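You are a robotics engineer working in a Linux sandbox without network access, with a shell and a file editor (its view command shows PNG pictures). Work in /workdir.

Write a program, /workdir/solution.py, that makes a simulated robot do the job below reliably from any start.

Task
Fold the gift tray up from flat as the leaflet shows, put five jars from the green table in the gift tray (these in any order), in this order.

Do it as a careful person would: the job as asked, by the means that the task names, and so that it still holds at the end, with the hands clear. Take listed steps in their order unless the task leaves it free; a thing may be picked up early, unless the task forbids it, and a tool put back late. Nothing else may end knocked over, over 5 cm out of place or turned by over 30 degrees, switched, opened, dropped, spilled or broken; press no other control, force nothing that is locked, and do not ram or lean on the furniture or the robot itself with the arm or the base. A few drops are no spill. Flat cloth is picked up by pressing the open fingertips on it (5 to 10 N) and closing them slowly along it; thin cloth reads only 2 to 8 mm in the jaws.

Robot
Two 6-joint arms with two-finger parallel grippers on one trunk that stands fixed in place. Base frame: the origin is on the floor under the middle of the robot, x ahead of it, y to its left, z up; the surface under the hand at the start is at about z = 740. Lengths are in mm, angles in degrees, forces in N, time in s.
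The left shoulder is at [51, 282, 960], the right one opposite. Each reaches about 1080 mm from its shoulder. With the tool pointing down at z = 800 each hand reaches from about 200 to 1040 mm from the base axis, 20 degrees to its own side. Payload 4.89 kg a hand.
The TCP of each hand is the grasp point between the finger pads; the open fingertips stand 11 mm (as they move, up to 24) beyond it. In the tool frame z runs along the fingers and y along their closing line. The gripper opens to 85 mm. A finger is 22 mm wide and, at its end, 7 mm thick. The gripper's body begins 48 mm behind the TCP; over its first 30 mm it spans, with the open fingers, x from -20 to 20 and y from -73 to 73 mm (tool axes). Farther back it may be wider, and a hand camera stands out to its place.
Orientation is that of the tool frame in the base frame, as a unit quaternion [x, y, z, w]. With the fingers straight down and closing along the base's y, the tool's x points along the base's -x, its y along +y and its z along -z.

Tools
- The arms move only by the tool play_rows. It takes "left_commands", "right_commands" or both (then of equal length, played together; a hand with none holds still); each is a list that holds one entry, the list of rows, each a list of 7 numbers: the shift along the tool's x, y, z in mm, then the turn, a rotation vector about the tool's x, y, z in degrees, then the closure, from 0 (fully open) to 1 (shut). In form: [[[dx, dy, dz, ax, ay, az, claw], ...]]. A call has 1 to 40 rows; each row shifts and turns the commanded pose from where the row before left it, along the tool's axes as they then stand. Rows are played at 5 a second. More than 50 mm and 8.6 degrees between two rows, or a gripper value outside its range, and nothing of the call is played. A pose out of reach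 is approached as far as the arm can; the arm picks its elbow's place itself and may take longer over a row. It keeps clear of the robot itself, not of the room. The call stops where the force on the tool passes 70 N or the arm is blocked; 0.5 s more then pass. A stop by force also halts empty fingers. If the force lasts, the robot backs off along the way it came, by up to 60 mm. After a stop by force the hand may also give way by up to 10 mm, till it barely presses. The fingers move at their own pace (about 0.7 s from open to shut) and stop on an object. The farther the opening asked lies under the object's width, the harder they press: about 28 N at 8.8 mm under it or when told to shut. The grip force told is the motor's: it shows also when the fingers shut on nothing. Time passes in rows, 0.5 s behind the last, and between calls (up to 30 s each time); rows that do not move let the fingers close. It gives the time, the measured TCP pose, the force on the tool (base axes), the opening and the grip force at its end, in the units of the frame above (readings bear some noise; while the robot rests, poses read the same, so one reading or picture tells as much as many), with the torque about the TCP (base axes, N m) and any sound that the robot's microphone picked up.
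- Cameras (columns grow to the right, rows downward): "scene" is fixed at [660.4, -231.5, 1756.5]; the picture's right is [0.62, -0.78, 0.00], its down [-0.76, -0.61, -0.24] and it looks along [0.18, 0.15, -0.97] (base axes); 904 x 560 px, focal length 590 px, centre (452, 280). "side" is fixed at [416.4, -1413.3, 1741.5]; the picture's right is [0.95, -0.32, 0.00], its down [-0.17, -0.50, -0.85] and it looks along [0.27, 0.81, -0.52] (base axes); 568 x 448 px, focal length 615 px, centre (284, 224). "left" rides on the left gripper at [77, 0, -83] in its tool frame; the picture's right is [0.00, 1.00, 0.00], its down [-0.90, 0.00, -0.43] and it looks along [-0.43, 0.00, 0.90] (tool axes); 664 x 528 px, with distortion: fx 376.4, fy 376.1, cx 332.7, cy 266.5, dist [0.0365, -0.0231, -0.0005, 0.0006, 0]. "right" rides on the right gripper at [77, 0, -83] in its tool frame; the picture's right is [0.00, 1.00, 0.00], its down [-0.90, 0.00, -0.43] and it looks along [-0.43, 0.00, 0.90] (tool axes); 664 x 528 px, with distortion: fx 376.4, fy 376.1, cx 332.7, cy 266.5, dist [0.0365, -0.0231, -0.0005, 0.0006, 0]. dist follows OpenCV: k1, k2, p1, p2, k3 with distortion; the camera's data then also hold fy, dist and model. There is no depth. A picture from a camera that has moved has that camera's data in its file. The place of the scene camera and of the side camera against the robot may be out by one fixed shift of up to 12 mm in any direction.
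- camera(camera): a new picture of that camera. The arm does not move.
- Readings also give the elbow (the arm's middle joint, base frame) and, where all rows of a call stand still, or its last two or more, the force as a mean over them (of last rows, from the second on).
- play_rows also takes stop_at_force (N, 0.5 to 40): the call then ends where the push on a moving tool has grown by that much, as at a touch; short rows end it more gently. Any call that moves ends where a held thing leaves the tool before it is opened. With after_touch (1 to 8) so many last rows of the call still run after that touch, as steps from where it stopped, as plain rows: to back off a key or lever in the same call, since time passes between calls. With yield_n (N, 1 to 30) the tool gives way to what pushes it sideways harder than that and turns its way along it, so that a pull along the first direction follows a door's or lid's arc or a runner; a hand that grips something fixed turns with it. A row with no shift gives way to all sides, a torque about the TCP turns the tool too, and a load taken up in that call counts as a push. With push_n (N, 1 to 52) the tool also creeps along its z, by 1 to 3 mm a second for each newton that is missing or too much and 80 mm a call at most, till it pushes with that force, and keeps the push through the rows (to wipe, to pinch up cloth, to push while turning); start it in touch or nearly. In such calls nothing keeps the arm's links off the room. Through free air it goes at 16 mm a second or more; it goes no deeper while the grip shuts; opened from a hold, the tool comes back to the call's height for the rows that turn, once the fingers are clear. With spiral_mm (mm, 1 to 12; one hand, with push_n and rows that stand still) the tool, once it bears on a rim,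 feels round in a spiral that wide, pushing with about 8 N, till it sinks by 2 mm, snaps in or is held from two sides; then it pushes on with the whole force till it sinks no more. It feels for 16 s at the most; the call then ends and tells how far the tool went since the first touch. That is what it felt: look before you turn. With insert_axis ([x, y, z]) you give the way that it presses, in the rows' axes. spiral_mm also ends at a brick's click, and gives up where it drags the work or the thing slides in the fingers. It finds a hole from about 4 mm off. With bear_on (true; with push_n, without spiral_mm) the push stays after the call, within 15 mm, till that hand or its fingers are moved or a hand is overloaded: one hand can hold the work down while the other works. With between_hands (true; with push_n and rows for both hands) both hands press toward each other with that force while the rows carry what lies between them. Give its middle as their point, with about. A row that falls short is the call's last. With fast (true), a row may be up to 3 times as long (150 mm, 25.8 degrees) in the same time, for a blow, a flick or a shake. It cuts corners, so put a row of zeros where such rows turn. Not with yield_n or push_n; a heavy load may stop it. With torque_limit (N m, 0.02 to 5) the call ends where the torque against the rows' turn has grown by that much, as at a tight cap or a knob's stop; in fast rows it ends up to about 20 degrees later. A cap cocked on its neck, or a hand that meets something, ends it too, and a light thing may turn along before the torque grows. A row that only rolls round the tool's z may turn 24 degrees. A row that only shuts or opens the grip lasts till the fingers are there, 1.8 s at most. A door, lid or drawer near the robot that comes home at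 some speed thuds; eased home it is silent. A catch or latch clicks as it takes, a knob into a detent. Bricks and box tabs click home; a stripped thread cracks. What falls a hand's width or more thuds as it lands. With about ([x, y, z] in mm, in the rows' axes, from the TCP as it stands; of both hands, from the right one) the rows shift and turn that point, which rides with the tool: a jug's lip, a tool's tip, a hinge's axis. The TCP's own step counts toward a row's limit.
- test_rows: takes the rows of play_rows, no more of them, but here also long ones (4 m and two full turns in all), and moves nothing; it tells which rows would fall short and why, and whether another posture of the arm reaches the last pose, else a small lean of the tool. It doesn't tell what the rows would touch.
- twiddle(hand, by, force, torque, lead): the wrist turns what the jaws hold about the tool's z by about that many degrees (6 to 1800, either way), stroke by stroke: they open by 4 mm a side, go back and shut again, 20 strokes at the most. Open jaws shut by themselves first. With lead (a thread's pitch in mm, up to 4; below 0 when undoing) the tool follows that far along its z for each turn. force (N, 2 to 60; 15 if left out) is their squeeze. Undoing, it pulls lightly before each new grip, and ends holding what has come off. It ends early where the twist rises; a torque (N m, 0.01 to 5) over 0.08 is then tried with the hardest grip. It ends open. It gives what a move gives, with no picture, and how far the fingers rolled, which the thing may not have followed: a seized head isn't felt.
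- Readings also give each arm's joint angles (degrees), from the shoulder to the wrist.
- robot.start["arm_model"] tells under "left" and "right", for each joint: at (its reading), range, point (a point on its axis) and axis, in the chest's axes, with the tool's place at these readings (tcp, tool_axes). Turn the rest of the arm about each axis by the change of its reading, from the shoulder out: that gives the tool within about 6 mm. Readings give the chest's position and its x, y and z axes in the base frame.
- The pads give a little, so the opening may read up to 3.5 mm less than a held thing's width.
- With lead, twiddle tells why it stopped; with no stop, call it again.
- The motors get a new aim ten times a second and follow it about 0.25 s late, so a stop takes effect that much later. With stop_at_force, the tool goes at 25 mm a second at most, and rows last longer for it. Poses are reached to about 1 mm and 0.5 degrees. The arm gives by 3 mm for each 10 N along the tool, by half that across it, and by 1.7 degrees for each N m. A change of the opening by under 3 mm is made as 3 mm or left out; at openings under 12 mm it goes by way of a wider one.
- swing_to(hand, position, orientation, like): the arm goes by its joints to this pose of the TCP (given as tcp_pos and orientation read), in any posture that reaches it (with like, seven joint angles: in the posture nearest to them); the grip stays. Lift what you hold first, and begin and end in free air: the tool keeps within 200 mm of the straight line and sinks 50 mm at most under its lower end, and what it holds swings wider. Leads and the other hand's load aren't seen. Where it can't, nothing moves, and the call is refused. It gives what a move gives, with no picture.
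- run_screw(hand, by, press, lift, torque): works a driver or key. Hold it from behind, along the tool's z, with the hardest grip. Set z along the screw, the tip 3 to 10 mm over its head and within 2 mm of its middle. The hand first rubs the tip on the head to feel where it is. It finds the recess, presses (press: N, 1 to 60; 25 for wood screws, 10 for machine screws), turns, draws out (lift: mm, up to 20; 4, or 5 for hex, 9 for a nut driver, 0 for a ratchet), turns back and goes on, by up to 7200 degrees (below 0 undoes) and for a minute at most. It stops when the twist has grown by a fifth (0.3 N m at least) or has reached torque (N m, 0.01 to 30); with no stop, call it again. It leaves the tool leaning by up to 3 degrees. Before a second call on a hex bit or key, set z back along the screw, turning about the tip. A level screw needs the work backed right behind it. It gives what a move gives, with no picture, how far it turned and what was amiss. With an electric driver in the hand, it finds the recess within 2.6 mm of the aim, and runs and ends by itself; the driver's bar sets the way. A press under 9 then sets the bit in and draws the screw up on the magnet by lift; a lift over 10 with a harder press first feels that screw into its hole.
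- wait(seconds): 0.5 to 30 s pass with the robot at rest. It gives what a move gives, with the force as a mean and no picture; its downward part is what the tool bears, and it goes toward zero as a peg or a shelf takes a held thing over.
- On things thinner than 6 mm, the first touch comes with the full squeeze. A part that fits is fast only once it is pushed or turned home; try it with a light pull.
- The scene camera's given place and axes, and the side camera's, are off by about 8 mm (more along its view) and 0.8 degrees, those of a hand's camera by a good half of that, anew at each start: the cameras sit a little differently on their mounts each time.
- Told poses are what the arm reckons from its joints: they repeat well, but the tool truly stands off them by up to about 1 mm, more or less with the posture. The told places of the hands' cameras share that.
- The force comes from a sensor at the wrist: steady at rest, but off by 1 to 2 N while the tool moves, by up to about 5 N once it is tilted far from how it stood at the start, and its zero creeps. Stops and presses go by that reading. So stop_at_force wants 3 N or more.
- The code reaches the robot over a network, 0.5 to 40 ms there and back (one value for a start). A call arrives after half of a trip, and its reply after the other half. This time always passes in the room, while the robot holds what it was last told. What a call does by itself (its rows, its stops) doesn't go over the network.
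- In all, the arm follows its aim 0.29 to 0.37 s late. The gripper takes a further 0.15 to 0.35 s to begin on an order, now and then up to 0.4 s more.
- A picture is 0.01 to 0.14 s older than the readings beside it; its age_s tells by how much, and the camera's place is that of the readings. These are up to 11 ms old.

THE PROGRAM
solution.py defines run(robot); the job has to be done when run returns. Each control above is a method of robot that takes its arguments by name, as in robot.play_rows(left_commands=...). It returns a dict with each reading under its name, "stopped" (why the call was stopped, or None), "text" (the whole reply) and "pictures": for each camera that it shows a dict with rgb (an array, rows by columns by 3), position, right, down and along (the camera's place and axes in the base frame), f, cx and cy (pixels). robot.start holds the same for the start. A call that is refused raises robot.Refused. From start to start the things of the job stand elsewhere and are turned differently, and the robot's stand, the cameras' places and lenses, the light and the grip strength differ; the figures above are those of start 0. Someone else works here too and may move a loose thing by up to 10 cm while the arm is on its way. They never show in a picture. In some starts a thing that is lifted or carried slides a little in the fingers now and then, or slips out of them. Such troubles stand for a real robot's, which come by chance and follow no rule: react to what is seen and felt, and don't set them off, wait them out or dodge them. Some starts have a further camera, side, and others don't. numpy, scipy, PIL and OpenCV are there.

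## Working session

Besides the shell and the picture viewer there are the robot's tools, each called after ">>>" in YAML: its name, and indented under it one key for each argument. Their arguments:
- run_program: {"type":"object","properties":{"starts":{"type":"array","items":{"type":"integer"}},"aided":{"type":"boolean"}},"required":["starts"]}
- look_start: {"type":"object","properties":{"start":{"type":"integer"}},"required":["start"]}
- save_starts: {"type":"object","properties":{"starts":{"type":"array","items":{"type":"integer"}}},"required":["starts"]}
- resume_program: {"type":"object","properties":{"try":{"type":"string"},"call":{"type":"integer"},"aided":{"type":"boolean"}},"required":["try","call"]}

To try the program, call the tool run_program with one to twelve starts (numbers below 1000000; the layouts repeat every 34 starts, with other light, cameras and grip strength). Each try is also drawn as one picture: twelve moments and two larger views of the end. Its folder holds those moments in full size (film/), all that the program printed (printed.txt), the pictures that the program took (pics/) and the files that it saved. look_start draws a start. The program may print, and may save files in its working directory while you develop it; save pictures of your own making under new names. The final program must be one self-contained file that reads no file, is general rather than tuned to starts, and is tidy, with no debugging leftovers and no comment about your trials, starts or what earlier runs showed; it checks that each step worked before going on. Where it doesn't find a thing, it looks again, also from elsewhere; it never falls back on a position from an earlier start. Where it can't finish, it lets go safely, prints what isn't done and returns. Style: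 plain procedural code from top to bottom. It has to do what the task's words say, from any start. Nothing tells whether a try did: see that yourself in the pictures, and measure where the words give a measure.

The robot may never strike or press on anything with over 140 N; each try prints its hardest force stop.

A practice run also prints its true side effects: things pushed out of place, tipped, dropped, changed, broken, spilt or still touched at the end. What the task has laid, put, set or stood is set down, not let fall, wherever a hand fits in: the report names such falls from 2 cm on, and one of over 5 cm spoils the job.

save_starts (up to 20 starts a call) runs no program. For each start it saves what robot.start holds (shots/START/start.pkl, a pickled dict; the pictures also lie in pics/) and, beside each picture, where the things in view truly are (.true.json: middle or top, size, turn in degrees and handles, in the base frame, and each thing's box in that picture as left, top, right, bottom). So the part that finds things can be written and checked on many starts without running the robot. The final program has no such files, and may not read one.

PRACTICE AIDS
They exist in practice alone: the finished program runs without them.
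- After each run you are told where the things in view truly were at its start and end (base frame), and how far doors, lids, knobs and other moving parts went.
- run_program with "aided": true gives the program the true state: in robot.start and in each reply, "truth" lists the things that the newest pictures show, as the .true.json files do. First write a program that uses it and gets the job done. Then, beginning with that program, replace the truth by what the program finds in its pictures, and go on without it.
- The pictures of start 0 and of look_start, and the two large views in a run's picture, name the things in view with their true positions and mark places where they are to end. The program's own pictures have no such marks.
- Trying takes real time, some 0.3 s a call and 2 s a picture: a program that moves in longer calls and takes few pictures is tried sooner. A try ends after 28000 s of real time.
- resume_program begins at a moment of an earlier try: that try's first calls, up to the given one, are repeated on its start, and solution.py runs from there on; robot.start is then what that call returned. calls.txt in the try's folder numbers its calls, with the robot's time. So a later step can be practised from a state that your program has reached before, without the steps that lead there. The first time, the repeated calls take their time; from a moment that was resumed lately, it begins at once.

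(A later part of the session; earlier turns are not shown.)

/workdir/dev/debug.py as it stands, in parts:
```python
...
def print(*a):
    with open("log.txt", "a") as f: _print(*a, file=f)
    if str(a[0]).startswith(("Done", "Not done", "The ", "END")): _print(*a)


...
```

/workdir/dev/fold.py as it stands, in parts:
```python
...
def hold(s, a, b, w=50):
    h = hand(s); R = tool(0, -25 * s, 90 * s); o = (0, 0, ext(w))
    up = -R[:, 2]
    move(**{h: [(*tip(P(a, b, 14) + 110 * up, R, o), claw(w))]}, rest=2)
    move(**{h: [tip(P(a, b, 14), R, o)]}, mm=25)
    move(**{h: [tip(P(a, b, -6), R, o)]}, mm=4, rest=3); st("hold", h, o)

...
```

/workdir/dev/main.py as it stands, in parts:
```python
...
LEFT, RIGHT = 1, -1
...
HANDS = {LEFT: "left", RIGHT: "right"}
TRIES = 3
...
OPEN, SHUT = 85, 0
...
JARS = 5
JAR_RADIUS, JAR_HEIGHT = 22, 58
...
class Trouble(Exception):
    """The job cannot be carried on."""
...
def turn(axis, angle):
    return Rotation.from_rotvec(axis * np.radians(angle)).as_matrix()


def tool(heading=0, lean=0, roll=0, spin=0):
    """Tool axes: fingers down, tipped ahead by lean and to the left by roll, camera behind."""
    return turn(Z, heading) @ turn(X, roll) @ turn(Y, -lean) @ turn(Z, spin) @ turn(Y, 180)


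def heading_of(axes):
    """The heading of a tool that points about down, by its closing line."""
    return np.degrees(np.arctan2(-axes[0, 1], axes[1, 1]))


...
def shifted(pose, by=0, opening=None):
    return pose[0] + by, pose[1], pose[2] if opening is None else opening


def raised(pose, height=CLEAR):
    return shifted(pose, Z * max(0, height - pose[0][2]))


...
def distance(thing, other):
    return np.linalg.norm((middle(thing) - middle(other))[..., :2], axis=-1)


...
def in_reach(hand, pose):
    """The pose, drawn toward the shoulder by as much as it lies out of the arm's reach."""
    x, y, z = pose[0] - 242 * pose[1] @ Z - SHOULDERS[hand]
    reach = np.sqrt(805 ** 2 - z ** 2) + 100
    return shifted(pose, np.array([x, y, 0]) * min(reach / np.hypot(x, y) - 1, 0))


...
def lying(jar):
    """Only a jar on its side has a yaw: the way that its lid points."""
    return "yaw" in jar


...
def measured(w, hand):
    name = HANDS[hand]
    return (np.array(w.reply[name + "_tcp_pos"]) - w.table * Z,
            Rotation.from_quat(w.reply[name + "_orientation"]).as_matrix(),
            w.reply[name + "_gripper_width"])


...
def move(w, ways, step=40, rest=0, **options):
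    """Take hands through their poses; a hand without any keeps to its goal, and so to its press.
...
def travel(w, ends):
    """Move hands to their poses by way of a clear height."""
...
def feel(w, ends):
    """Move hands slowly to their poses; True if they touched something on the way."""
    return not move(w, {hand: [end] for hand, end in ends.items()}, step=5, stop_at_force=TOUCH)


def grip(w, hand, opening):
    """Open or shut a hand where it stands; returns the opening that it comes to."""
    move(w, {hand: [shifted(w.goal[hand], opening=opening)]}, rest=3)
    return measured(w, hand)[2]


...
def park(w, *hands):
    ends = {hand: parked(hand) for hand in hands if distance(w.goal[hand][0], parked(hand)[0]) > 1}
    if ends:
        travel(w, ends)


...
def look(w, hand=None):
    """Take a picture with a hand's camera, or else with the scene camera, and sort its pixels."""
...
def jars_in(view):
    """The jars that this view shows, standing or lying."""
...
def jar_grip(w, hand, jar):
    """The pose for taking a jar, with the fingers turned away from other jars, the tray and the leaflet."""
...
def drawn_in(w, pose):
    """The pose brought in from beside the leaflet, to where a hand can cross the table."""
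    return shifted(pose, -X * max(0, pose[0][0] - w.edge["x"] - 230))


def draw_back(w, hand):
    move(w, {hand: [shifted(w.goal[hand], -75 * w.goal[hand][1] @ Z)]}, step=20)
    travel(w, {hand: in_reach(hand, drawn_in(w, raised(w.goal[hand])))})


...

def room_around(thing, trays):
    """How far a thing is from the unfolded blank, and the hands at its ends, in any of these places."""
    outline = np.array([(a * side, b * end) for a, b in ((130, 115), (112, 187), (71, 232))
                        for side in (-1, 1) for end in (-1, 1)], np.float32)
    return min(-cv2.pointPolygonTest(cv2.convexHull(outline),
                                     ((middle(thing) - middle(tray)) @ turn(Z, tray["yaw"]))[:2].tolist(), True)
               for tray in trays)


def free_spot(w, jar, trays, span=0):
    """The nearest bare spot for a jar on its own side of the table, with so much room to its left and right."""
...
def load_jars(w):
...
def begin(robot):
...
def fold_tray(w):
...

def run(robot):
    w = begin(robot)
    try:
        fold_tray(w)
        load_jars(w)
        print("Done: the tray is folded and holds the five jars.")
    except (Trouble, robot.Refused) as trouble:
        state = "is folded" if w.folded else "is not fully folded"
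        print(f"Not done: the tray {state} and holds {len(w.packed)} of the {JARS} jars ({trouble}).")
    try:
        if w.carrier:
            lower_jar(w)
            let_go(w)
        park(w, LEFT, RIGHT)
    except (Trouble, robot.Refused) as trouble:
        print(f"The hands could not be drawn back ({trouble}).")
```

>>> resume_program:
  try: "023_start7"
  call: 209
  aided: true

```text
start 7: the program ran to its end; ended at 699 s after 84 calls; force stops 0; side effects: none; picture: runs/029_start7/film.png
truly, at the start (base frame, mm): gift tray middle [826.0, 88.0, 741.0], turned -96.0 degrees; jar middle [1056.0, -302.0, 769.0], turned -96.0 degrees; gift tray inside top [830.0, 88.0, 743.0], turned -96.0 degrees; jar middle [825.0, -226.0, 769.0], turned -86.0 degrees; jar middle [855.0, 341.0, 769.0], turned -111.0 degrees; jar middle [982.0, 458.0, 769.0], turned -97.0 degrees; jar middle [997.0, 251.0, 769.0], turned -121.0 degrees; gift tray left front ear middle [739.0, 247.0, 741.0], turned to 0.0 degrees (shut 90.0, open 0.0); gift tray right front ear middle [710.0, -50.0, 741.0], turned to 0.0 degrees (shut 90.0, open 0.0); gift tray left inner wall middle [846.0, 292.0, 741.0], turned to 0.0 degrees (shut 90.0, open 0.0); gift tray left wall top middle [843.0, 263.0, 741.0], turned to 0.0 degrees (shut 90.0, open 0.0); gift tray left outer wall middle [840.0, 233.0, 741.0], turned to 0.0 degrees (shut 90.0, open 0.0); gift tray right inner wall middle [806.0, -115.0, 741.0], turned to 0.0 degrees (shut 90.0, open 0.0); gift tray front wall middle [723.0, 99.0, 741.0], turned to 0.0 degrees (shut 90.0, open 0.0); gift tray right wall top middle [809.0, -86.0, 741.0], turned to 0.0 degrees (shut 90.0, open 0.0); gift tray right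 outer wall middle [812.0, -56.0, 741.0], turned to 0.0 degrees (shut 90.0, open 0.0)
truly, at the end (base frame, mm): gift tray middle [659.0, 1.0, 741.0], turned 90.0 degrees; jar middle [823.0, -298.0, 769.0], turned -86.0 degrees; gift tray inside top [655.0, 1.0, 743.0], turned 90.0 degrees; jar middle [846.0, 400.0, 769.0], turned -111.0 degrees; jar middle [997.0, 251.0, 769.0], turned -121.0 degrees; jar middle [982.0, 458.0, 769.0], turned -97.0 degrees; jar middle [1056.0, -302.0, 769.0], turned -96.0 degrees; gift tray left wall top middle [659.0, -114.0, 795.0], turned to 88.2 degrees (shut 90.0, open 0.0); gift tray right wall top middle [660.0, 116.0, 795.0], turned to 87.8 degrees (shut 90.0, open 0.0); gift tray left inner wall middle [659.0, -110.0, 769.0], turned to 91.0 degrees (shut 90.0, open 0.0); gift tray left outer wall middle [659.0, -117.0, 768.0], turned to 89.5 degrees (shut 90.0, open 0.0); gift tray left back ear middle [617.0, -114.0, 767.0], turned to 89.6 degrees (shut 90.0, open 0.0); gift tray left front ear middle [701.0, -114.0, 767.0], turned to 89.6 degrees (shut 90.0, open 0.0); gift tray right inner wall middle [660.0, 112.0, 769.0], turned to 91.4 degrees (shut 90.0, open 0.0); gift tray right outer wall middle [660.0, 120.0, 768.0], turned to 89.5 degrees (shut 90.0, open 0.0); gift tray right front ear middle [702.0, 116.0, 767.0], turned to 89.6 degrees (shut 90.0, open 0.0)
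truly, parts that move: gift tray left front ear turns from 90 (shut) to 0 (open) degrees: 0 at the start, 0 to 90 on the way, 89.6 at the end; gift tray right front ear turns from 90 (shut) to 0 (open) degrees: 0 at the start, 0 to 110.6 on the way, 89.6 at the end; gift tray left inner wall turns from 90 (shut) to 0 (open) degrees: 0 at the start, 0 to 109.3 on the way, 91 at the end; gift tray left wall top turns from 90 (shut) to 0 (open) degrees: 0 at the start, 0 to 99.3 on the way, 88.2 at the end; gift tray left outer wall turns from 90 (shut) to 0 (open) degrees: 0 at the start, 0 to 90.5 on the way, 89.5 at the end; gift tray right inner wall turns from 90 (shut) to 0 (open) degrees: 0 at the start, 0 to 109.2 on the way, 91.4 at the end; gift tray front wall turns from 90 (shut) to 0 (open) degrees: 0 at the start, 0 to 89.2 on the way, 89.2 at the end; gift tray right wall top turns from 90 (shut) to 0 (open) degrees: 0 at the start, 0 to 99.3 on the way, 87.8 at the end
```

```bash
cd /workdir && cut -c1-200 runs/029_start7/log.txt
```

```text
6 in [69.4 61.8] w 56.7 F [0.8 4. ] hold [ 1.5 26.1] 1.0 bw=80 fw=79 rbe=111 rfe=111 riw=14 row=94 rwt=64
7 in [65.  47.2] w 56.1 F [-3.1  7.7] hold [ 1.9 25.6] 1.0 bw=80 fw=85 rbe=109 rfe=110 riw=22 row=92 rwt=74
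9 in [70.6 29.7] w 51.1 F [-0.8  3.6] hold [ 0.4 29.7] 1.0 bw=80 fw=87 rbe=90 rfe=90 riw=23 row=90 rwt=99
10 in [78.1 18.5] w 43.1 F [-2.5  2.5] hold [ 0.8 30. ] 1.0 bw=80 fw=87 rbe=90 rfe=90 riw=37 row=90 rwt=99
11 in [83.1 11.5] w 38.8 F [-2.1  3.2] hold [ 0.4 29.9] 1.0 bw=80 fw=87 rbe=90 rfe=90 riw=47 row=90 rwt=99
15 in [234.4  53.8] w 54.2 F [-1.   0.4] hold [ 0.8 29.6] 1.0 bw=83 fw=83 rbe=85 rfe=82 riw=22 row=63 rwt=57
16 in [199.2  58.4] w 54.2 F [-0.6  0.1] hold [ 0.7 30. ] 1.0 bw=83 fw=83 rbe=85 rfe=82 riw=22 row=52 rwt=57
17 in [169.8  73.5] w 54.2 F [-0.7 -0.6] hold [ 0.4 30. ] 1.0 bw=83 fw=83 rbe=85 rfe=82 riw=22 row=52 rwt=57
18 in [139.3  86.9] w 60.5 F [-0.3 -0.2] hold [ 0.4 29.9] 1.0 bw=83 fw=83 rbe=82 rfe=82 riw=22 row=52 rwt=57
19 in [111.9  90.8] w 72.5 F [-0.4 -0.9] hold [ 0.3 30. ] 1.0 bw=83 fw=83 rbe=82 rfe=82 riw=22 row=52 rwt=57
20 in [91.8 87.1] w 72.5 F [-0.2 -0.8] hold [ 0.3 30.2] 1.0 bw=83 fw=82 rbe=83 rfe=83 riw=22 row=56 rwt=57
21 in [75.8 77.8] w 63.9 F [2.4 0.8] hold [ 0.6 29.9] 1.0 bw=83 fw=81 rbe=87 rfe=87 riw=21 row=78 rwt=53
22 in [69.4 57.8] w 60.1 F [3.4 0.5] hold [ 0.5 30.2] 1.0 bw=83 fw=81 rbe=88 rfe=88 riw=32 row=80 rwt=63
23 in [67.1 43. ] w 57.4 F [0.6 3.4] hold [ 0.5 30.2] 1.0 bw=83 fw=83 rbe=90 rfe=90 riw=39 row=83 rwt=68
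24 in [69.8 31. ] w 54.2 F [-3.1  4.6] hold [ 0.3 29.7] 1.0 bw=83 fw=83 rbe=89 rfe=89 riw=50 row=85 rwt=70
26 in [75.9 17.9] w 47.1 F [-5.6 -2.9] hold [ 1.7 29. ] 1.0 bw=83 fw=84 rbe=89 rfe=89 riw=62 row=86 rwt=72
28 in [84.5 11.4] w 38.4 F [-1.8  1.7] hold [ 3.4 28.6] 2.0 bw=83 fw=85 rbe=89 rfe=89 riw=62 row=88 rwt=86
29 in [87.9  6.8] w 34.7 F [-3.2 -0.2] hold [ 3.3 29. ] 2.0 bw=83 fw=85 rbe=89 rfe=89 riw=65 row=88 rwt=88
30 in [92.2  6.8] w 30.4 F [-3.   0.1] hold [ 3.4 28.9] 2.0 bw=83 fw=85 rbe=89 rfe=89 riw=70 row=88 rwt=88
31 in [96.3  6.7] w 26.7 F [-2.7 -0.6] hold [ 3.5 28.8] 2.0 bw=83 fw=85 rbe=90 rfe=90 riw=74 row=89 rwt=88
32 in [97.9  6.9] w 22.9 F [-9.   0.3] hold [ 3.6 29. ] 2.0 bw=83 fw=85 rbe=90 rfe=90 riw=78 row=89 rwt=87
33 in [101.1   7.2] w 19.5 F [-9.1 -0.1] hold [ 3.8 29.2] 2.0 bw=83 fw=85 rbe=90 rfe=90 riw=89 row=89 rwt=79
34 in [104.5   7.3] w 16.1 F [-9.3  0. ] hold [ 3.8 29.1] 2.0 bw=83 fw=85 rbe=90 rfe=90 riw=98 row=89 rwt=74
35 in [110.8   7.3] w 9.3 F [-3.5  1.7] hold [ 3.6 29.1] 1.0 bw=83 fw=85 rbe=90 rfe=90 riw=109 row=90 rwt=71
   heard 39 click, click
[0-45 618s] lock_end bw=87 fw=87 lbe=83 lfe=83 liw=1 low=39 lwt=1 rbe=90 rfe=90 riw=91 row=89 rwt=88
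51 in [-70.1  60. ] w 56.4 F [-1.7  3.6] hold [-1.3 23.7] 1.0 bw=87 fw=87 lbe=90 lfe=90 liw=12 low=90 lwt=72
52 in [-68.8  43.7] w 53.9 F [-1.2  3.4] hold [-1.4 24.3] 1.0 bw=87 fw=87 lbe=90 lfe=90 liw=11 low=90 lwt=93
56 in [-235.4   55.6] w 53.9 F [1.3 1.5] hold [-1.2 24.8] 1.0 bw=88 fw=88 lbe=88 lfe=88 low=68 lwt=47
57 in [-200.    59.8] w 53.9 F [0.5 0.2] hold [-1.4 24.3] 1.0 bw=88 fw=88 lbe=88 lfe=88 low=68 lwt=47
58 in [-170.3   75.3] w 53.9 F [ 0.5 -0.3] hold [-1.3 24.3] 1.0 bw=88 fw=88 lbe=88 lfe=88 low=50 lwt=47
59 in [-140.9   88. ] w 60.1 F [-0.9  1. ] hold [-1.3 24.6] 1.0 bw=88 fw=88 lbe=88 lfe=88 low=59 lwt=48
60 in [-112.5   92.3] w 71.9 F [-0.7  0.8] hold [-1.2 24.7] 1.0 bw=88 fw=88 lbe=88 lfe=88 liw=2 low=68 lwt=55
61 in [-92.3  88.6] w 71.9 F [-0.4  1.4] hold [-1.2 24.3] 1.0 bw=88 fw=88 lbe=88 lfe=88 liw=2 low=77 lwt=59
62 in [-76.4  78.6] w 62.0 F [-0.6  1.5] hold [-1.2 24.4] 1.0 bw=88 fw=88 lbe=89 lfe=89 liw=4 low=83 lwt=68
63 in [-70.2  58.4] w 55.2 F [-0.7  1.9] hold [ 0.6 24.3] 1.0 bw=88 fw=88 lbe=90 lfe=90 liw=6 low=88 lwt=82
64 in [-69.  42.] w 52.4 F [0.3 2.3] hold [ 0.4 24.8] 1.0 bw=88 fw=88 lbe=90 lfe=90 liw=8 low=90 lwt=97
65 in [-72.5  30.7] w 49.6 F [0.8 4.9] hold [ 0.5 24.7] 1.0 bw=88 fw=88 lbe=90 lfe=90 liw=21 low=90 lwt=99
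66 in [-79.3  20.2] w 41.5 F [0.6 4.6] hold [ 0.7 24.7] 1.0 bw=88 fw=88 lbe=90 lfe=90 liw=36 low=90 lwt=99
67 in [-83.5  11.6] w 38.1 F [1.8 3.5] hold [ 1.  24.8] 1.0 bw=88 fw=88 lbe=90 lfe=90 liw=47 low=90 lwt=99
68 in [-87.2   7.4] w 34.4 F [1.9 3.1] hold [ 1.  24.6] 1.0 bw=88 fw=88 lbe=90 lfe=90 liw=53 low=90 lwt=99
69 in [-90.9   6.5] w 30.7 F [4.2 0.3] hold [ 1.1 24.6] 1.0 bw=88 fw=88 lbe=90 lfe=90 liw=58 low=90 lwt=99
70 in [-93.5   6.5] w 27.3 F [8.5 1. ] hold [-1.8 24.6] 1.0 bw=88 fw=88 lbe=90 lfe=90 liw=61 low=89 lwt=98
71 in [-95.7   6.4] w 24.5 F [8.6 0.4] hold [-1.9 24.9] 1.0 bw=88 fw=88 lbe=90 lfe=90 liw=72 low=89 lwt=90
72 in [-101.     6.9] w 19.2 F [7.9 1.2] hold [-1.8 24.6] 1.0 bw=88 fw=88 lbe=90 lfe=90 liw=89 low=89 lwt=79
73 in [-104.6    6.9] w 15.5 F [7.5 2.9] hold [-2.3 24.6] 1.0 bw=88 fw=88 lbe=90 lfe=90 liw=100 low=89 lwt=73
74 in [-110.9    6.8] w 9.3 F [2.7 2.5] hold [-1.7 24.4] 1.0 bw=88 fw=88 lbe=90 lfe=90 liw=109 low=90 lwt=71
   heard 78 click, click
[45-84 699s] lock_end bw=89 fw=89 lbe=90 lfe=90 liw=91 low=90 lwt=88 rbe=90 rfe=90 riw=91 row=90 rwt=88
```

```bash
cd /workdir
python3 - <<'EOF'
s = open('dev/main.py').read()

a = s.index('def draw_back(w, hand):'); b = s.index('def room_around(thing, trays):')
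s = s[:a] + '''def seize(w, hand, level):
    """Shut a hand; True if it then holds a jar.  With the TCP at level, that jar stands on the table."""
    if 35 < grip(w, hand, SHUT) < 48:
        w.carrier, w.level = hand, level
    return w.carrier == hand


def let_go(w, hand):
    """Open a hand by a little, and draw it back along its fingers."""
    w.carrier = None
    grip(w, hand, np.clip(measured(w, hand)[2] + 10, 2 * JAR_RADIUS + 10, OPEN))
    move(w, {hand: [shifted(w.goal[hand], -75 * w.goal[hand][1] @ Z)]}, step=20)
    travel(w, {hand: in_reach(hand, drawn_in(w, raised(w.goal[hand])))})


def take_jar(w, hand, jar):
    """Grip the jar that is about there; returns it as seen from close by, or None if that failed."""
    w.jars = [other for other in w.jars if other is not jar]
    park(w, -hand)
    for _ in range(TRIES):
        position, axes, _ = jar_grip(w, hand, jar)
        hover = position - 105 * axes @ Z, axes, OPEN
        if distance(w.goal[hand][0], hover[0]) > 150:
            travel(w, {hand: drawn_in(w, hover)})
        travel(w, {hand: hover})
        seen = min(jars_in(look(w, hand)), key=lambda other: distance(other, jar), default=None)
        if not seen or distance(seen, jar) > 45:
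            break
        jar, pose = seen, jar_grip(w, hand, seen)
        if distance(pose[0], position) < 15 and (axes @ X) @ (pose[1] @ X) > 0.9:
            move(w, {hand: [shifted(pose, (pose[0][2] - 100) * pose[1] @ Z)]}, step=20, rest=1)
            if not feel(w, {hand: pose}) and seize(w, hand, pose[0][2]):
                return jar
            break
    w.missed.append(jar)
    return None


def lower_jar(w):
    """Lower the held jar till it touches; True if it is then down on the table or on the tray's floor."""
    hand = w.carrier
    feel(w, {hand: shifted(w.goal[hand], Z * (w.level - 12 - w.goal[hand][0][2]))})
    return w.goal[hand][0][2] < w.level + 25 and measured(w, hand)[2] > 30


def carry_jar(w, place, heading=None):
    """Set the held jar down at place; False if it slipped out, or the place was taken and it was put back."""
    hand = w.carrier
    start = shifted(w.goal[hand], (JAR_HEIGHT + 18) * Z)
    swing = 0 if heading is None else heading - heading_of(start[1])
    above = np.array([*place[:2], start[0][2]]), turn(Z, swing) @ start[1], SHUT
    for up, there in ((start, above), (above, start)):
        if not (move(w, {hand: [up]}, step=15) and move(w, {hand: [drawn_in(w, start), there]}, step=25, rest=2)):
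            return False
        if lower_jar(w):
            return there is above
        if measured(w, hand)[2] < 30:
            return False
    raise Trouble("a jar could not be set down")


def stand_up(w, jar):
    """Lay the held jar crosswise, grip it anew aslant from its lid's side, and turn it upright."""
    hand, heading = w.carrier, heading_of(w.goal[w.carrier][1])
    spin = np.copysign(90, heading)
    lid_side = np.sign(np.sin(np.radians(jar["yaw"] + spin - heading)))
    if not carry_jar(w, free_spot(w, jar, [w.tray], span=120), spin):
        return
    # The roll is less to the side where it brings the camera near the table.
    aslant, upright = (tool(roll=roll * lid_side - 7 * np.sign(spin), spin=spin) for roll in (-45, 45))
    position, w.carrier = w.goal[hand][0], None
    grip(w, hand, 58)
    move(w, {hand: [(position, aslant, 58)]}, rest=2)
    turning = [(position + 25 * Z, aslant, SHUT), (position + 30 * Z, upright, SHUT)]
    if seize(w, hand, JAR_HEIGHT / 2 + 8) and move(w, {hand: turning}, step=10, rest=2):
        lower_jar(w)


def move_jar(w, jar, place, into_tray=False):
    """Bring a jar to place; True if it was set down there.  One that lies is only stood up for the tray."""
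    w.hand = LEFT if jar["y"] > 0 else RIGHT
    arrived = False
    jar = take_jar(w, w.hand, jar)
    if jar and into_tray and lying(jar):
        stand_up(w, jar)
    elif jar:
        arrived = carry_jar(w, place, w.tray["yaw"] if into_tray else None)
    let_go(w, w.hand)
    return arrived


''' + s[b:]

a = s.index('def run(robot):')
s = s[:a] + '''def withdraw(w, troubled):
    """Bring both hands clear; after trouble, first set down and let go of whatever they hold."""
    if troubled:
        if w.carrier:
            lower_jar(w)
        for hand in HANDS:
            let_go(w, hand)
    park(w, LEFT, RIGHT)


def run(robot):
    w = begin(robot)
    try:
        fold_tray(w)
        load_jars(w)
        park(w, LEFT, RIGHT)
        print("Done: the tray is folded and holds the five jars.")
    except (Trouble, robot.Refused) as trouble:
        state = "is folded" if w.folded else "is not fully folded"
        print(f"Not done: the tray {state} and holds {len(w.packed)} of the {JARS} jars ({trouble}).")
        give_up(w)
'''
a = s.index('def withdraw(w, troubled):'); b = s.index('def run(robot):')
s = s[:a] + '''def give_up(w):
    """Set down what the hands hold, and bring them clear."""
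    try:
        if w.carrier:
            lower_jar(w)
        for hand in HANDS:
            let_go(w, hand)
        park(w, LEFT, RIGHT)
    except (Trouble, w.robot.Refused) as trouble:
        print(f"The hands could not be drawn back ({trouble}).")


''' + s[b:]
open('dev/main.py','w').write(s)
EOF
grep -n "draw_back\|w.edge\[" dev/main.py; ./mk d; awk '{ if (length($0) > 112) print FILENAME": "FNR": "length($0) }' dev/main.py
```

```text
326:        view.usable &= (view.spots - middle(w.edge)) @ turn(Z, w.edge["yaw"]) @ X > 8
545:    return shifted(pose, -X * max(0, pose[0][0] - w.edge["x"] - 230))
652:    spots = [{"x": w.edge["x"] + x, "y": side * y, "z": 0} for x in range(90, 231, 20) for y in range(200, 541, 20)]
711:    return {**w.tray, "x": w.edge["x"] + depth, "y": 0, "yaw": w.edge["yaw"]}
965:    w.tray["x"] = w.edge["x"] + 200
dev/main.py: 383: 115
dev/main.py: 397: 113
dev/main.py: 414: 117
dev/main.py: 600: 114
dev/main.py: 652: 116
dev/main.py: 655: 116
dev/main.py: 663: 114
dev/main.py: 722: 116
dev/main.py: 821: 114
dev/main.py: 874: 113
```

```bash
cd /workdir && python3 - <<'EOF'
s = open('dev/main.py').read()
s = s.replace('''        for hand in HANDS:
            let_go(w, hand)
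        park(w, LEFT, RIGHT)
    except (Trouble, w.robot''', '''        for hand in HANDS:
            if w.goal[hand][2] < OPEN - 5:
                let_go(w, hand)
        park(w, LEFT, RIGHT)
    except (Trouble, w.robot''')
open('dev/main.py','w').write(s)
EOF
cp dev/main.py dev/main_030.py; ./mk d
```

```text
(no output)
```

>>> run_program:
  starts: [40,43,44,45,46,47,48,49,51,52,53,54]
  aided: true

```text
start 40: the program ran to its end; ended at 846 s after 344 calls; force stops 0; side effects: none; picture: runs/030_start40/film.png
truly, at the start (base frame, mm): gift tray middle [764.0, -17.0, 741.0], turned -67.0 degrees; jar middle [807.0, 307.0, 769.0], turned -134.0 degrees; gift tray inside top [767.0, -15.0, 743.0], turned -67.0 degrees; jar middle [877.0, -294.0, 769.0], turned -62.0 degrees; jar middle [973.0, -389.0, 769.0], turned -35.0 degrees; jar middle [989.0, 277.0, 769.0], turned -57.0 degrees; jar middle [782.0, 387.0, 769.0], turned -69.0 degrees; gift tray left inner wall middle [686.0, 172.0, 741.0], turned to 0.0 degrees (shut 90.0, open 0.0); gift tray left wall top middle [697.0, 145.0, 741.0], turned to 0.0 degrees (shut 90.0, open 0.0); gift tray left front ear middle [613.0, 82.0, 741.0], turned to 0.0 degrees (shut 90.0, open 0.0); gift tray left outer wall middle [708.0, 117.0, 741.0], turned to 0.0 degrees (shut 90.0, open 0.0); gift tray left back ear middle [801.0, 160.0, 741.0], turned to 0.0 degrees (shut 90.0, open 0.0); gift tray front wall middle [668.0, -56.0, 741.0], turned to 0.0 degrees (shut 90.0, open 0.0)
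truly, at the end (base frame, mm): gift tray middle [691.0, 1.0, 741.0], turned 90.0 degrees; jar middle [728.0, 62.0, 772.0], turned -21.0 degrees; gift tray inside top [687.0, 1.0, 743.0], turned 90.0 degrees; jar middle [726.0, -60.0, 772.0], turned -126.0 degrees; jar middle [690.0, 1.0, 772.0], turned -72.0 degrees; jar middle [657.0, 64.0, 772.0], turned -47.0 degrees; jar middle [658.0, -63.0, 772.0], turned -47.0 degrees; gift tray left wall top middle [690.0, -114.0, 795.0], turned to 89.8 degrees (shut 90.0, open 0.0); gift tray right wall top middle [691.0, 116.0, 795.0], turned to 88.8 degrees (shut 90.0, open 0.0); gift tray right back ear middle [649.0, 116.0, 767.0], turned to 89.6 degrees (shut 90.0, open 0.0); gift tray left back ear middle [648.0, -114.0, 767.0], turned to 89.6 degrees (shut 90.0, open 0.0); gift tray left outer wall middle [690.0, -118.0, 768.0], turned to 89.5 degrees (shut 90.0, open 0.0); gift tray right outer wall middle [691.0, 119.0, 768.0], turned to 89.5 degrees (shut 90.0, open 0.0); gift tray left inner wall middle [690.0, -111.0, 768.0], turned to 89.5 degrees (shut 90.0, open 0.0); gift tray right inner wall middle [691.0, 112.0, 769.0], turned to 90.4 degrees (shut 90.0, open 0.0); gift tray left front ear middle [733.0, -114.0, 767.0], turned to 89.6 degrees (shut 90.0, open 0.0)
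truly, parts that move: gift tray left inner wall turns from 90 (shut) to 0 (open) degrees: 0 at the start, 0 to 108.9 on the way, 89.5 at the end; gift tray left wall top turns from 90 (shut) to 0 (open) degrees: 0 at the start, 0 to 98.7 on the way, 89.8 at the end; gift tray left front ear turns from 90 (shut) to 0 (open) degrees: 0 at the start, -28.4 to 152.6 on the way, 89.6 at the end; gift tray left outer wall turns from 90 (shut) to 0 (open) degrees: 0 at the start, 0 to 91.6 on the way, 89.5 at the end; gift tray left back ear turns from 90 (shut) to 0 (open) degrees: 0 at the start, -30.4 to 156.1 on the way, 89.6 at the end; gift tray front wall turns from 90 (shut) to 0 (open) degrees: 0 at the start, 0 to 147.2 on the way, 89.4 at the end; gift tray back wall turns from 90 (shut) to 0 (open) degrees: 0 at the start, 0 to 147.7 on the way, 90.3 at the end; gift tray right outer wall turns from 90 (shut) to 0 (open) degrees: 0 at the start, 0 to 93.5 on the way, 89.5 at the end
Done: the tray is folded and holds the five jars.
END bw=90 fw=89 lbe=90 lfe=90 liw=90 low=90 lwt=90 rbe=90 rfe=90 riw=90 row=90 rwt=89

start 43: the program ran to its end; ended at 866 s after 347 calls; force stops 0; side effects: none; picture: runs/030_start43/film.png
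truly, at the start (base frame, mm): gift tray middle [716.0, 9.0, 741.0], turned -66.0 degrees; jar middle [960.0, -447.0, 769.0], turned -53.0 degrees; gift tray inside top [719.0, 10.0, 743.0], turned -66.0 degrees; jar middle [833.0, 267.0, 769.0], turned -88.0 degrees; jar middle [984.0, 211.0, 769.0], turned -138.0 degrees; jar middle [839.0, -363.0, 769.0], turned -104.0 degrees; jar middle [1013.0, 297.0, 769.0], turned -72.0 degrees; gift tray left back ear middle [750.0, 186.0, 741.0], turned to 0.0 degrees (shut 90.0, open 0.0); gift tray left inner wall middle [634.0, 196.0, 741.0], turned to 0.0 degrees (shut 90.0, open 0.0); gift tray right front ear middle [682.0, -169.0, 741.0], turned to 0.0 degrees (shut 90.0, open 0.0); gift tray left wall top middle [646.0, 169.0, 741.0], turned to 0.0 degrees (shut 90.0, open 0.0); gift tray left outer wall middle [658.0, 142.0, 741.0], turned to 0.0 degrees (shut 90.0, open 0.0); gift tray front wall middle [621.0, -32.0, 741.0], turned to 0.0 degrees (shut 90.0, open 0.0); gift tray right wall top middle [786.0, -151.0, 741.0], turned to 0.0 degrees (shut 90.0, open 0.0); gift tray right outer wall middle [774.0, -124.0, 741.0], turned to 0.0 degrees (shut 90.0, open 0.0); gift tray right inner wall middle [797.0, -178.0, 741.0], turned to 0.0 degrees (shut 90.0, open 0.0)
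truly, at the end (base frame, mm): gift tray middle [690.0, 0.0, 741.0], turned 90.0 degrees; jar middle [727.0, 63.0, 772.0], turned -78.0 degrees; gift tray inside top [686.0, 0.0, 743.0], turned 90.0 degrees; jar middle [728.0, -63.0, 772.0], turned -108.0 degrees; jar middle [691.0, -1.0, 772.0], turned -51.0 degrees; jar middle [658.0, 63.0, 772.0], turned -126.0 degrees; jar middle [653.0, -63.0, 772.0], turned -66.0 degrees; gift tray right wall top middle [690.0, 115.0, 794.0], turned to 90.9 degrees (shut 90.0, open 0.0); gift tray left wall top middle [690.0, -115.0, 795.0], turned to 90.4 degrees (shut 90.0, open 0.0); gift tray right back ear middle [649.0, 115.0, 767.0], turned to 89.6 degrees (shut 90.0, open 0.0); gift tray left back ear middle [648.0, -115.0, 767.0], turned to 89.6 degrees (shut 90.0, open 0.0); gift tray right outer wall middle [690.0, 119.0, 768.0], turned to 89.5 degrees (shut 90.0, open 0.0); gift tray left outer wall middle [690.0, -118.0, 768.0], turned to 89.5 degrees (shut 90.0, open 0.0); gift tray right inner wall middle [690.0, 111.0, 768.0], turned to 88.3 degrees (shut 90.0, open 0.0); gift tray left inner wall middle [690.0, -111.0, 768.0], turned to 88.9 degrees (shut 90.0, open 0.0); gift tray right front ear middle [733.0, 115.0, 767.0], turned to 89.6 degrees (shut 90.0, open 0.0)
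truly, parts that move: gift tray left back ear turns from 90 (shut) to 0 (open) degrees: 0 at the start, -29.7 to 154.4 on the way, 89.6 at the end; gift tray left inner wall turns from 90 (shut) to 0 (open) degrees: 0 at the start, 0 to 109 on the way, 88.9 at the end; gift tray right front ear turns from 90 (shut) to 0 (open) degrees: 0 at the start, -28.7 to 155.9 on the way, 89.6 at the end; gift tray left wall top turns from 90 (shut) to 0 (open) degrees: 0 at the start, 0 to 99.7 on the way, 90.4 at the end; gift tray left outer wall turns from 90 (shut) to 0 (open) degrees: 0 at the start, -0.1 to 90.5 on the way, 89.5 at the end; gift tray front wall turns from 90 (shut) to 0 (open) degrees: 0 at the start, 0 to 147.3 on the way, 89.4 at the end; gift tray right wall top turns from 90 (shut) to 0 (open) degrees: 0 at the start, 0 to 98.5 on the way, 90.9 at the end; gift tray right outer wall turns from 90 (shut) to 0 (open) degrees: 0 at the start, 0 to 93.5 on the way, 89.5 at the end
Done: the tray is folded and holds the five jars.
END bw=90 fw=89 lbe=90 lfe=90 liw=89 low=90 lwt=90 rbe=90 rfe=90 riw=88 row=90 rwt=91

start 44: the program ran to its end; ended at 887 s after 357 calls; force stops 0; side effects: none; picture: runs/030_start44/film.png
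truly, at the start (base frame, mm): gift tray middle [813.0, -14.0, 741.0], turned 110.0 degrees; jar middle [859.0, 308.0, 769.0], turned -126.0 degrees; gift tray inside top [810.0, -15.0, 743.0], turned 110.0 degrees; jar middle [976.0, -283.0, 769.0], turned -59.0 degrees; jar middle [828.0, -425.0, 769.0], turned -54.0 degrees; jar middle [912.0, 427.0, 769.0], turned -136.0 degrees; jar middle [733.0, 264.0, 769.0], turned -147.0 degrees; gift tray back wall middle [716.0, -49.0, 741.0], turned to 0.0 degrees (shut 90.0, open 0.0); gift tray left back ear middle [768.0, -189.0, 741.0], turned to 0.0 degrees (shut 90.0, open 0.0); gift tray right back ear middle [667.0, 92.0, 741.0], turned to 0.0 degrees (shut 90.0, open 0.0)
truly, at the end (base frame, mm): gift tray middle [694.0, 1.0, 741.0], turned -90.0 degrees; jar middle [732.0, 66.0, 772.0], turned -139.0 degrees; gift tray inside top [698.0, 1.0, 743.0], turned -90.0 degrees; jar middle [732.0, -60.0, 772.0], turned -54.0 degrees; jar middle [693.0, 0.0, 772.0], turned -118.0 degrees; jar middle [659.0, 65.0, 772.0], turned -137.0 degrees; jar middle [661.0, -59.0, 772.0], turned -68.0 degrees; gift tray left wall top middle [694.0, 116.0, 795.0], turned to 89.1 degrees (shut 90.0, open 0.0); gift tray right wall top middle [693.0, -114.0, 794.0], turned to 90.7 degrees (shut 90.0, open 0.0); gift tray left front ear middle [652.0, 116.0, 767.0], turned to 89.6 degrees (shut 90.0, open 0.0); gift tray right front ear middle [651.0, -114.0, 767.0], turned to 89.6 degrees (shut 90.0, open 0.0); gift tray left outer wall middle [695.0, 119.0, 768.0], turned to 89.5 degrees (shut 90.0, open 0.0); gift tray right outer wall middle [693.0, -118.0, 768.0], turned to 89.5 degrees (shut 90.0, open 0.0); gift tray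 left inner wall middle [694.0, 112.0, 769.0], turned to 90.1 degrees (shut 90.0, open 0.0); gift tray right inner wall middle [693.0, -111.0, 768.0], turned to 88.5 degrees (shut 90.0, open 0.0); gift tray left back ear middle [737.0, 116.0, 767.0], turned to 89.6 degrees (shut 90.0, open 0.0)
truly, parts that move: gift tray back wall turns from 90 (shut) to 0 (open) degrees: 0 at the start, 0 to 148.9 on the way, 89.4 at the end; gift tray left back ear turns from 90 (shut) to 0 (open) degrees: 0 at the start, -35.1 to 155.7 on the way, 89.6 at the end; gift tray right back ear turns from 90 (shut) to 0 (open) degrees: 0 at the start, -35.1 to 154.8 on the way, 89.6 at the end; gift tray right inner wall turns from 90 (shut) to 0 (open) degrees: 0 at the start, 0 to 99.1 on the way, 88.5 at the end; gift tray right outer wall turns from 90 (shut) to 0 (open) degrees: 0 at the start, -0.1 to 91.8 on the way, 89.5 at the end; gift tray right wall top turns from 90 (shut) to 0 (open) degrees: 0 at the start, 0 to 99.7 on the way, 90.7 at the end; gift tray front wall turns from 90 (shut) to 0 (open) degrees: 0 at the start, 0 to 147.1 on the way, 90.2 at the end; gift tray left outer wall turns from 90 (shut) to 0 (open) degrees: 0 at the start, 0 to 93.4 on the way, 89.5 at the end
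Done: the tray is folded and holds the five jars.
END bw=89 fw=90 lbe=90 lfe=90 liw=90 low=90 lwt=89 rbe=90 rfe=90 riw=88 row=90 rwt=91

start 45: the program ran to its end; ended at 876 s after 345 calls; force stops 0; side effects: none; picture: runs/030_start45/film.png
truly, at the start (base frame, mm): gift tray middle [841.0, -33.0, 741.0], turned -83.0 degrees; jar middle [848.0, 269.0, 769.0], turned -126.0 degrees; gift tray inside top [845.0, -33.0, 743.0], turned -83.0 degrees; jar middle [929.0, -316.0, 769.0], turned -95.0 degrees; jar middle [736.0, 249.0, 769.0], turned -105.0 degrees; jar middle [766.0, -469.0, 769.0], turned -42.0 degrees; jar middle [830.0, 362.0, 769.0], turned -135.0 degrees; gift tray right front ear middle [757.0, -193.0, 741.0], turned to 0.0 degrees (shut 90.0, open 0.0); gift tray front wall middle [739.0, -45.0, 741.0], turned to 0.0 degrees (shut 90.0, open 0.0); gift tray left front ear middle [723.0, 104.0, 741.0], turned to 0.0 degrees (shut 90.0, open 0.0); gift tray right wall top middle [861.0, -207.0, 741.0], turned to 0.0 degrees (shut 90.0, open 0.0); gift tray right outer wall middle [858.0, -177.0, 741.0], turned to 0.0 degrees (shut 90.0, open 0.0); gift tray right inner wall middle [864.0, -236.0, 741.0], turned to 0.0 degrees (shut 90.0, open 0.0); gift tray left inner wall middle [818.0, 170.0, 741.0], turned to 0.0 degrees (shut 90.0, open 0.0); gift tray left wall top middle [821.0, 141.0, 741.0], turned to 0.0 degrees (shut 90.0, open 0.0); gift tray left outer wall middle [825.0, 111.0, 741.0], turned to 0.0 degrees (shut 90.0, open 0.0)
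truly, at the end (base frame, mm): gift tray middle [694.0, -2.0, 741.0], turned 90.0 degrees; jar middle [731.0, 61.0, 772.0], turned -100.0 degrees; gift tray inside top [690.0, -2.0, 743.0], turned 90.0 degrees; jar middle [730.0, -66.0, 772.0], turned -38.0 degrees; jar middle [695.0, -1.0, 772.0], turned -100.0 degrees; jar middle [658.0, 60.0, 772.0], turned -116.0 degrees; jar middle [657.0, -66.0, 772.0], turned -101.0 degrees; gift tray left wall top middle [693.0, -118.0, 794.0], turned to 94.1 degrees (shut 90.0, open 0.0); gift tray right wall top middle [694.0, 113.0, 795.0], turned to 87.7 degrees (shut 90.0, open 0.0); gift tray left back ear middle [651.0, -117.0, 767.0], turned to 89.6 degrees (shut 90.0, open 0.0); gift tray left outer wall middle [693.0, -121.0, 768.0], turned to 89.5 degrees (shut 90.0, open 0.0); gift tray right back ear middle [652.0, 113.0, 767.0], turned to 89.6 degrees (shut 90.0, open 0.0); gift tray right outer wall middle [694.0, 116.0, 768.0], turned to 89.5 degrees (shut 90.0, open 0.0); gift tray left inner wall middle [693.0, -114.0, 768.0], turned to 85.1 degrees (shut 90.0, open 0.0); gift tray right inner wall middle [694.0, 109.0, 769.0], turned to 91.5 degrees (shut 90.0, open 0.0); gift tray left front ear middle [736.0, -118.0, 767.0], turned to 89.6 degrees (shut 90.0, open 0.0)
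truly, parts that move: gift tray right front ear turns from 90 (shut) to 0 (open) degrees: 0 at the start, -27.9 to 153.3 on the way, 89.6 at the end; gift tray front wall turns from 90 (shut) to 0 (open) degrees: 0 at the start, 0 to 146.8 on the way, 89.4 at the end; gift tray left front ear turns from 90 (shut) to 0 (open) degrees: 0 at the start, -27.9 to 154.3 on the way, 89.6 at the end; gift tray right wall top turns from 90 (shut) to 0 (open) degrees: 0 at the start, 0 to 99.3 on the way, 87.7 at the end; gift tray right outer wall turns from 90 (shut) to 0 (open) degrees: 0 at the start, 0 to 93.4 on the way, 89.5 at the end; gift tray right inner wall turns from 90 (shut) to 0 (open) degrees: 0 at the start, 0 to 109.5 on the way, 91.5 at the end; gift tray left inner wall turns from 90 (shut) to 0 (open) degrees: 0 at the start, 0 to 99.1 on the way, 85.1 at the end; gift tray left wall top turns from 90 (shut) to 0 (open) degrees: 0 at the start, 0 to 99.6 on the way, 94.1 at the end
Done: the tray is folded and holds the five jars.
END bw=90 fw=89 lbe=90 lfe=90 liw=85 low=90 lwt=94 rbe=90 rfe=90 riw=92 row=90 rwt=88

start 46: the program ran to its end; ended at 832 s after 329 calls; force stops 0; side effects: none; picture: runs/030_start46/film.png
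truly, at the start (base frame, mm): gift tray middle [719.0, 8.0, 741.0], turned -113.0 degrees; jar middle [709.0, 360.0, 769.0], turned -102.0 degrees; gift tray inside top [722.0, 7.0, 743.0], turned -113.0 degrees; jar middle [1036.0, 252.0, 769.0], turned -112.0 degrees; jar middle [827.0, -297.0, 769.0], turned -53.0 degrees; jar middle [778.0, -404.0, 769.0], turned -48.0 degrees; jar middle [834.0, 306.0, 769.0], turned -115.0 degrees; gift tray right inner wall middle [640.0, -180.0, 741.0], turned to 0.0 degrees (shut 90.0, open 0.0); gift tray right wall top middle [651.0, -153.0, 741.0], turned to 0.0 degrees (shut 90.0, open 0.0); gift tray right outer wall middle [663.0, -125.0, 741.0], turned to 0.0 degrees (shut 90.0, open 0.0); gift tray right front ear middle [567.0, -90.0, 741.0], turned to 0.0 degrees (shut 90.0, open 0.0); gift tray right back ear middle [755.0, -169.0, 741.0], turned to 0.0 degrees (shut 90.0, open 0.0); gift tray left front ear middle [683.0, 186.0, 741.0], turned to 0.0 degrees (shut 90.0, open 0.0); gift tray front wall middle [624.0, 49.0, 741.0], turned to 0.0 degrees (shut 90.0, open 0.0); gift tray left inner wall middle [798.0, 197.0, 741.0], turned to 0.0 degrees (shut 90.0, open 0.0); gift tray left wall top middle [787.0, 170.0, 741.0], turned to 0.0 degrees (shut 90.0, open 0.0)
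truly, at the end (base frame, mm): gift tray middle [692.0, 1.0, 741.0], turned 90.0 degrees; jar middle [728.0, 64.0, 772.0], turned -97.0 degrees; gift tray inside top [688.0, 1.0, 743.0], turned 90.0 degrees; jar middle [726.0, -61.0, 772.0], turned -49.0 degrees; jar middle [690.0, 2.0, 772.0], turned -61.0 degrees; jar middle [658.0, 63.0, 772.0], turned -106.0 degrees; jar middle [655.0, -62.0, 772.0], turned -102.0 degrees; gift tray right wall top middle [691.0, 116.0, 795.0], turned to 88.5 degrees (shut 90.0, open 0.0); gift tray left wall top middle [692.0, -115.0, 795.0], turned to 87.3 degrees (shut 90.0, open 0.0); gift tray right back ear middle [649.0, 116.0, 767.0], turned to 89.6 degrees (shut 90.0, open 0.0); gift tray left back ear middle [650.0, -115.0, 767.0], turned to 89.6 degrees (shut 90.0, open 0.0); gift tray right outer wall middle [691.0, 119.0, 768.0], turned to 89.5 degrees (shut 90.0, open 0.0); gift tray left outer wall middle [692.0, -118.0, 768.0], turned to 89.5 degrees (shut 90.0, open 0.0); gift tray right inner wall middle [691.0, 112.0, 769.0], turned to 90.8 degrees (shut 90.0, open 0.0); gift tray left inner wall middle [692.0, -111.0, 769.0], turned to 92.0 degrees (shut 90.0, open 0.0); gift tray right front ear middle [733.0, 116.0, 767.0], turned to 89.6 degrees (shut 90.0, open 0.0)
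truly, parts that move: gift tray right inner wall turns from 90 (shut) to 0 (open) degrees: 0 at the start, 0 to 109.6 on the way, 90.8 at the end; gift tray right wall top turns from 90 (shut) to 0 (open) degrees: 0 at the start, 0 to 99.5 on the way, 88.5 at the end; gift tray right outer wall turns from 90 (shut) to 0 (open) degrees: 0 at the start, 0 to 93.4 on the way, 89.5 at the end; gift tray right front ear turns from 90 (shut) to 0 (open) degrees: 0 at the start, -31.3 to 152.6 on the way, 89.6 at the end; gift tray right back ear turns from 90 (shut) to 0 (open) degrees: 0 at the start, -28 to 159.2 on the way, 89.6 at the end; gift tray left front ear turns from 90 (shut) to 0 (open) degrees: 0 at the start, -31.3 to 153.2 on the way, 89.6 at the end; gift tray front wall turns from 90 (shut) to 0 (open) degrees: 0 at the start, 0 to 148 on the way, 89.4 at the end; gift tray left inner wall turns from 90 (shut) to 0 (open) degrees: 0 at the start, 0 to 108.9 on the way, 92 at the end
Done: the tray is folded and holds the five jars.
END bw=90 fw=89 lbe=90 lfe=90 liw=92 low=90 lwt=87 rbe=90 rfe=90 riw=91 row=90 rwt=88

start 47: the program ran to its end; ended at 852 s after 342 calls; force stops 0; side effects: none; picture: runs/030_start47/film.png
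truly, at the start (base frame, mm): gift tray middle [776.0, 52.0, 741.0], turned 75.0 degrees; jar middle [908.0, -297.0, 769.0], turned -44.0 degrees; gift tray inside top [772.0, 53.0, 743.0], turned 75.0 degrees; jar middle [1050.0, 239.0, 769.0], turned -57.0 degrees; jar middle [789.0, 338.0, 769.0], turned -118.0 degrees; jar middle [710.0, 286.0, 769.0], turned -96.0 degrees; jar middle [927.0, -400.0, 769.0], turned -55.0 degrees; gift tray right back ear middle [718.0, 223.0, 741.0], turned to 0.0 degrees (shut 90.0, open 0.0); gift tray right wall top middle [823.0, 221.0, 741.0], turned to 0.0 degrees (shut 90.0, open 0.0); gift tray right inner wall middle [830.0, 249.0, 741.0], turned to 0.0 degrees (shut 90.0, open 0.0); gift tray left inner wall middle [722.0, -145.0, 741.0], turned to 0.0 degrees (shut 90.0, open 0.0); gift tray right outer wall middle [815.0, 192.0, 741.0], turned to 0.0 degrees (shut 90.0, open 0.0); gift tray back wall middle [677.0, 80.0, 741.0], turned to 0.0 degrees (shut 90.0, open 0.0); gift tray left wall top middle [730.0, -116.0, 741.0], turned to 0.0 degrees (shut 90.0, open 0.0); gift tray left outer wall middle [738.0, -87.0, 741.0], turned to 0.0 degrees (shut 90.0, open 0.0); gift tray left front ear middle [835.0, -119.0, 741.0], turned to 0.0 degrees (shut 90.0, open 0.0)
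truly, at the end (base frame, mm): gift tray middle [690.0, 1.0, 741.0], turned -90.0 degrees; jar middle [725.0, 65.0, 772.0], turned -91.0 degrees; gift tray inside top [694.0, 1.0, 743.0], turned -90.0 degrees; jar middle [729.0, -60.0, 772.0], turned -111.0 degrees; jar middle [691.0, 2.0, 772.0], turned -52.0 degrees; jar middle [659.0, 65.0, 772.0], turned -56.0 degrees; jar middle [656.0, -63.0, 772.0], turned -45.0 degrees; gift tray left wall top middle [690.0, 116.0, 795.0], turned to 89.3 degrees (shut 90.0, open 0.0); gift tray right wall top middle [690.0, -114.0, 795.0], turned to 89.2 degrees (shut 90.0, open 0.0); gift tray left front ear middle [648.0, 116.0, 767.0], turned to 89.6 degrees (shut 90.0, open 0.0); gift tray right front ear middle [648.0, -114.0, 767.0], turned to 89.6 degrees (shut 90.0, open 0.0); gift tray left outer wall middle [690.0, 120.0, 768.0], turned to 89.5 degrees (shut 90.0, open 0.0); gift tray right outer wall middle [690.0, -118.0, 768.0], turned to 89.5 degrees (shut 90.0, open 0.0); gift tray left inner wall middle [690.0, 112.0, 768.0], turned to 89.9 degrees (shut 90.0, open 0.0); gift tray right inner wall middle [690.0, -110.0, 769.0], turned to 90.1 degrees (shut 90.0, open 0.0); gift tray left back ear middle [732.0, 116.0, 767.0], turned to 89.6 degrees (shut 90.0, open 0.0)
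truly, parts that move: gift tray right back ear turns from 90 (shut) to 0 (open) degrees: 0 at the start, -37.2 to 155.6 on the way, 89.6 at the end; gift tray right wall top turns from 90 (shut) to 0 (open) degrees: 0 at the start, 0 to 99.7 on the way, 89.2 at the end; gift tray right inner wall turns from 90 (shut) to 0 (open) degrees: 0 at the start, 0 to 109.1 on the way, 90.1 at the end; gift tray left inner wall turns from 90 (shut) to 0 (open) degrees: 0 at the start, 0 to 109 on the way, 89.9 at the end; gift tray right outer wall turns from 90 (shut) to 0 (open) degrees: 0 at the start, -0.1 to 91.8 on the way, 89.5 at the end; gift tray back wall turns from 90 (shut) to 0 (open) degrees: 0 at the start, 0 to 149.5 on the way, 89.4 at the end; gift tray left wall top turns from 90 (shut) to 0 (open) degrees: 0 at the start, 0 to 99.3 on the way, 89.3 at the end; gift tray left outer wall turns from 90 (shut) to 0 (open) degrees: 0 at the start, 0 to 93.4 on the way, 89.5 at the end
Done: the tray is folded and holds the five jars.
END bw=89 fw=90 lbe=90 lfe=90 liw=90 low=90 lwt=89 rbe=90 rfe=90 riw=90 row=90 rwt=89

start 48: the program ran to its end; ended at 916 s after 355 calls; force stops 0; side effects: none; picture: runs/030_start48/film.png
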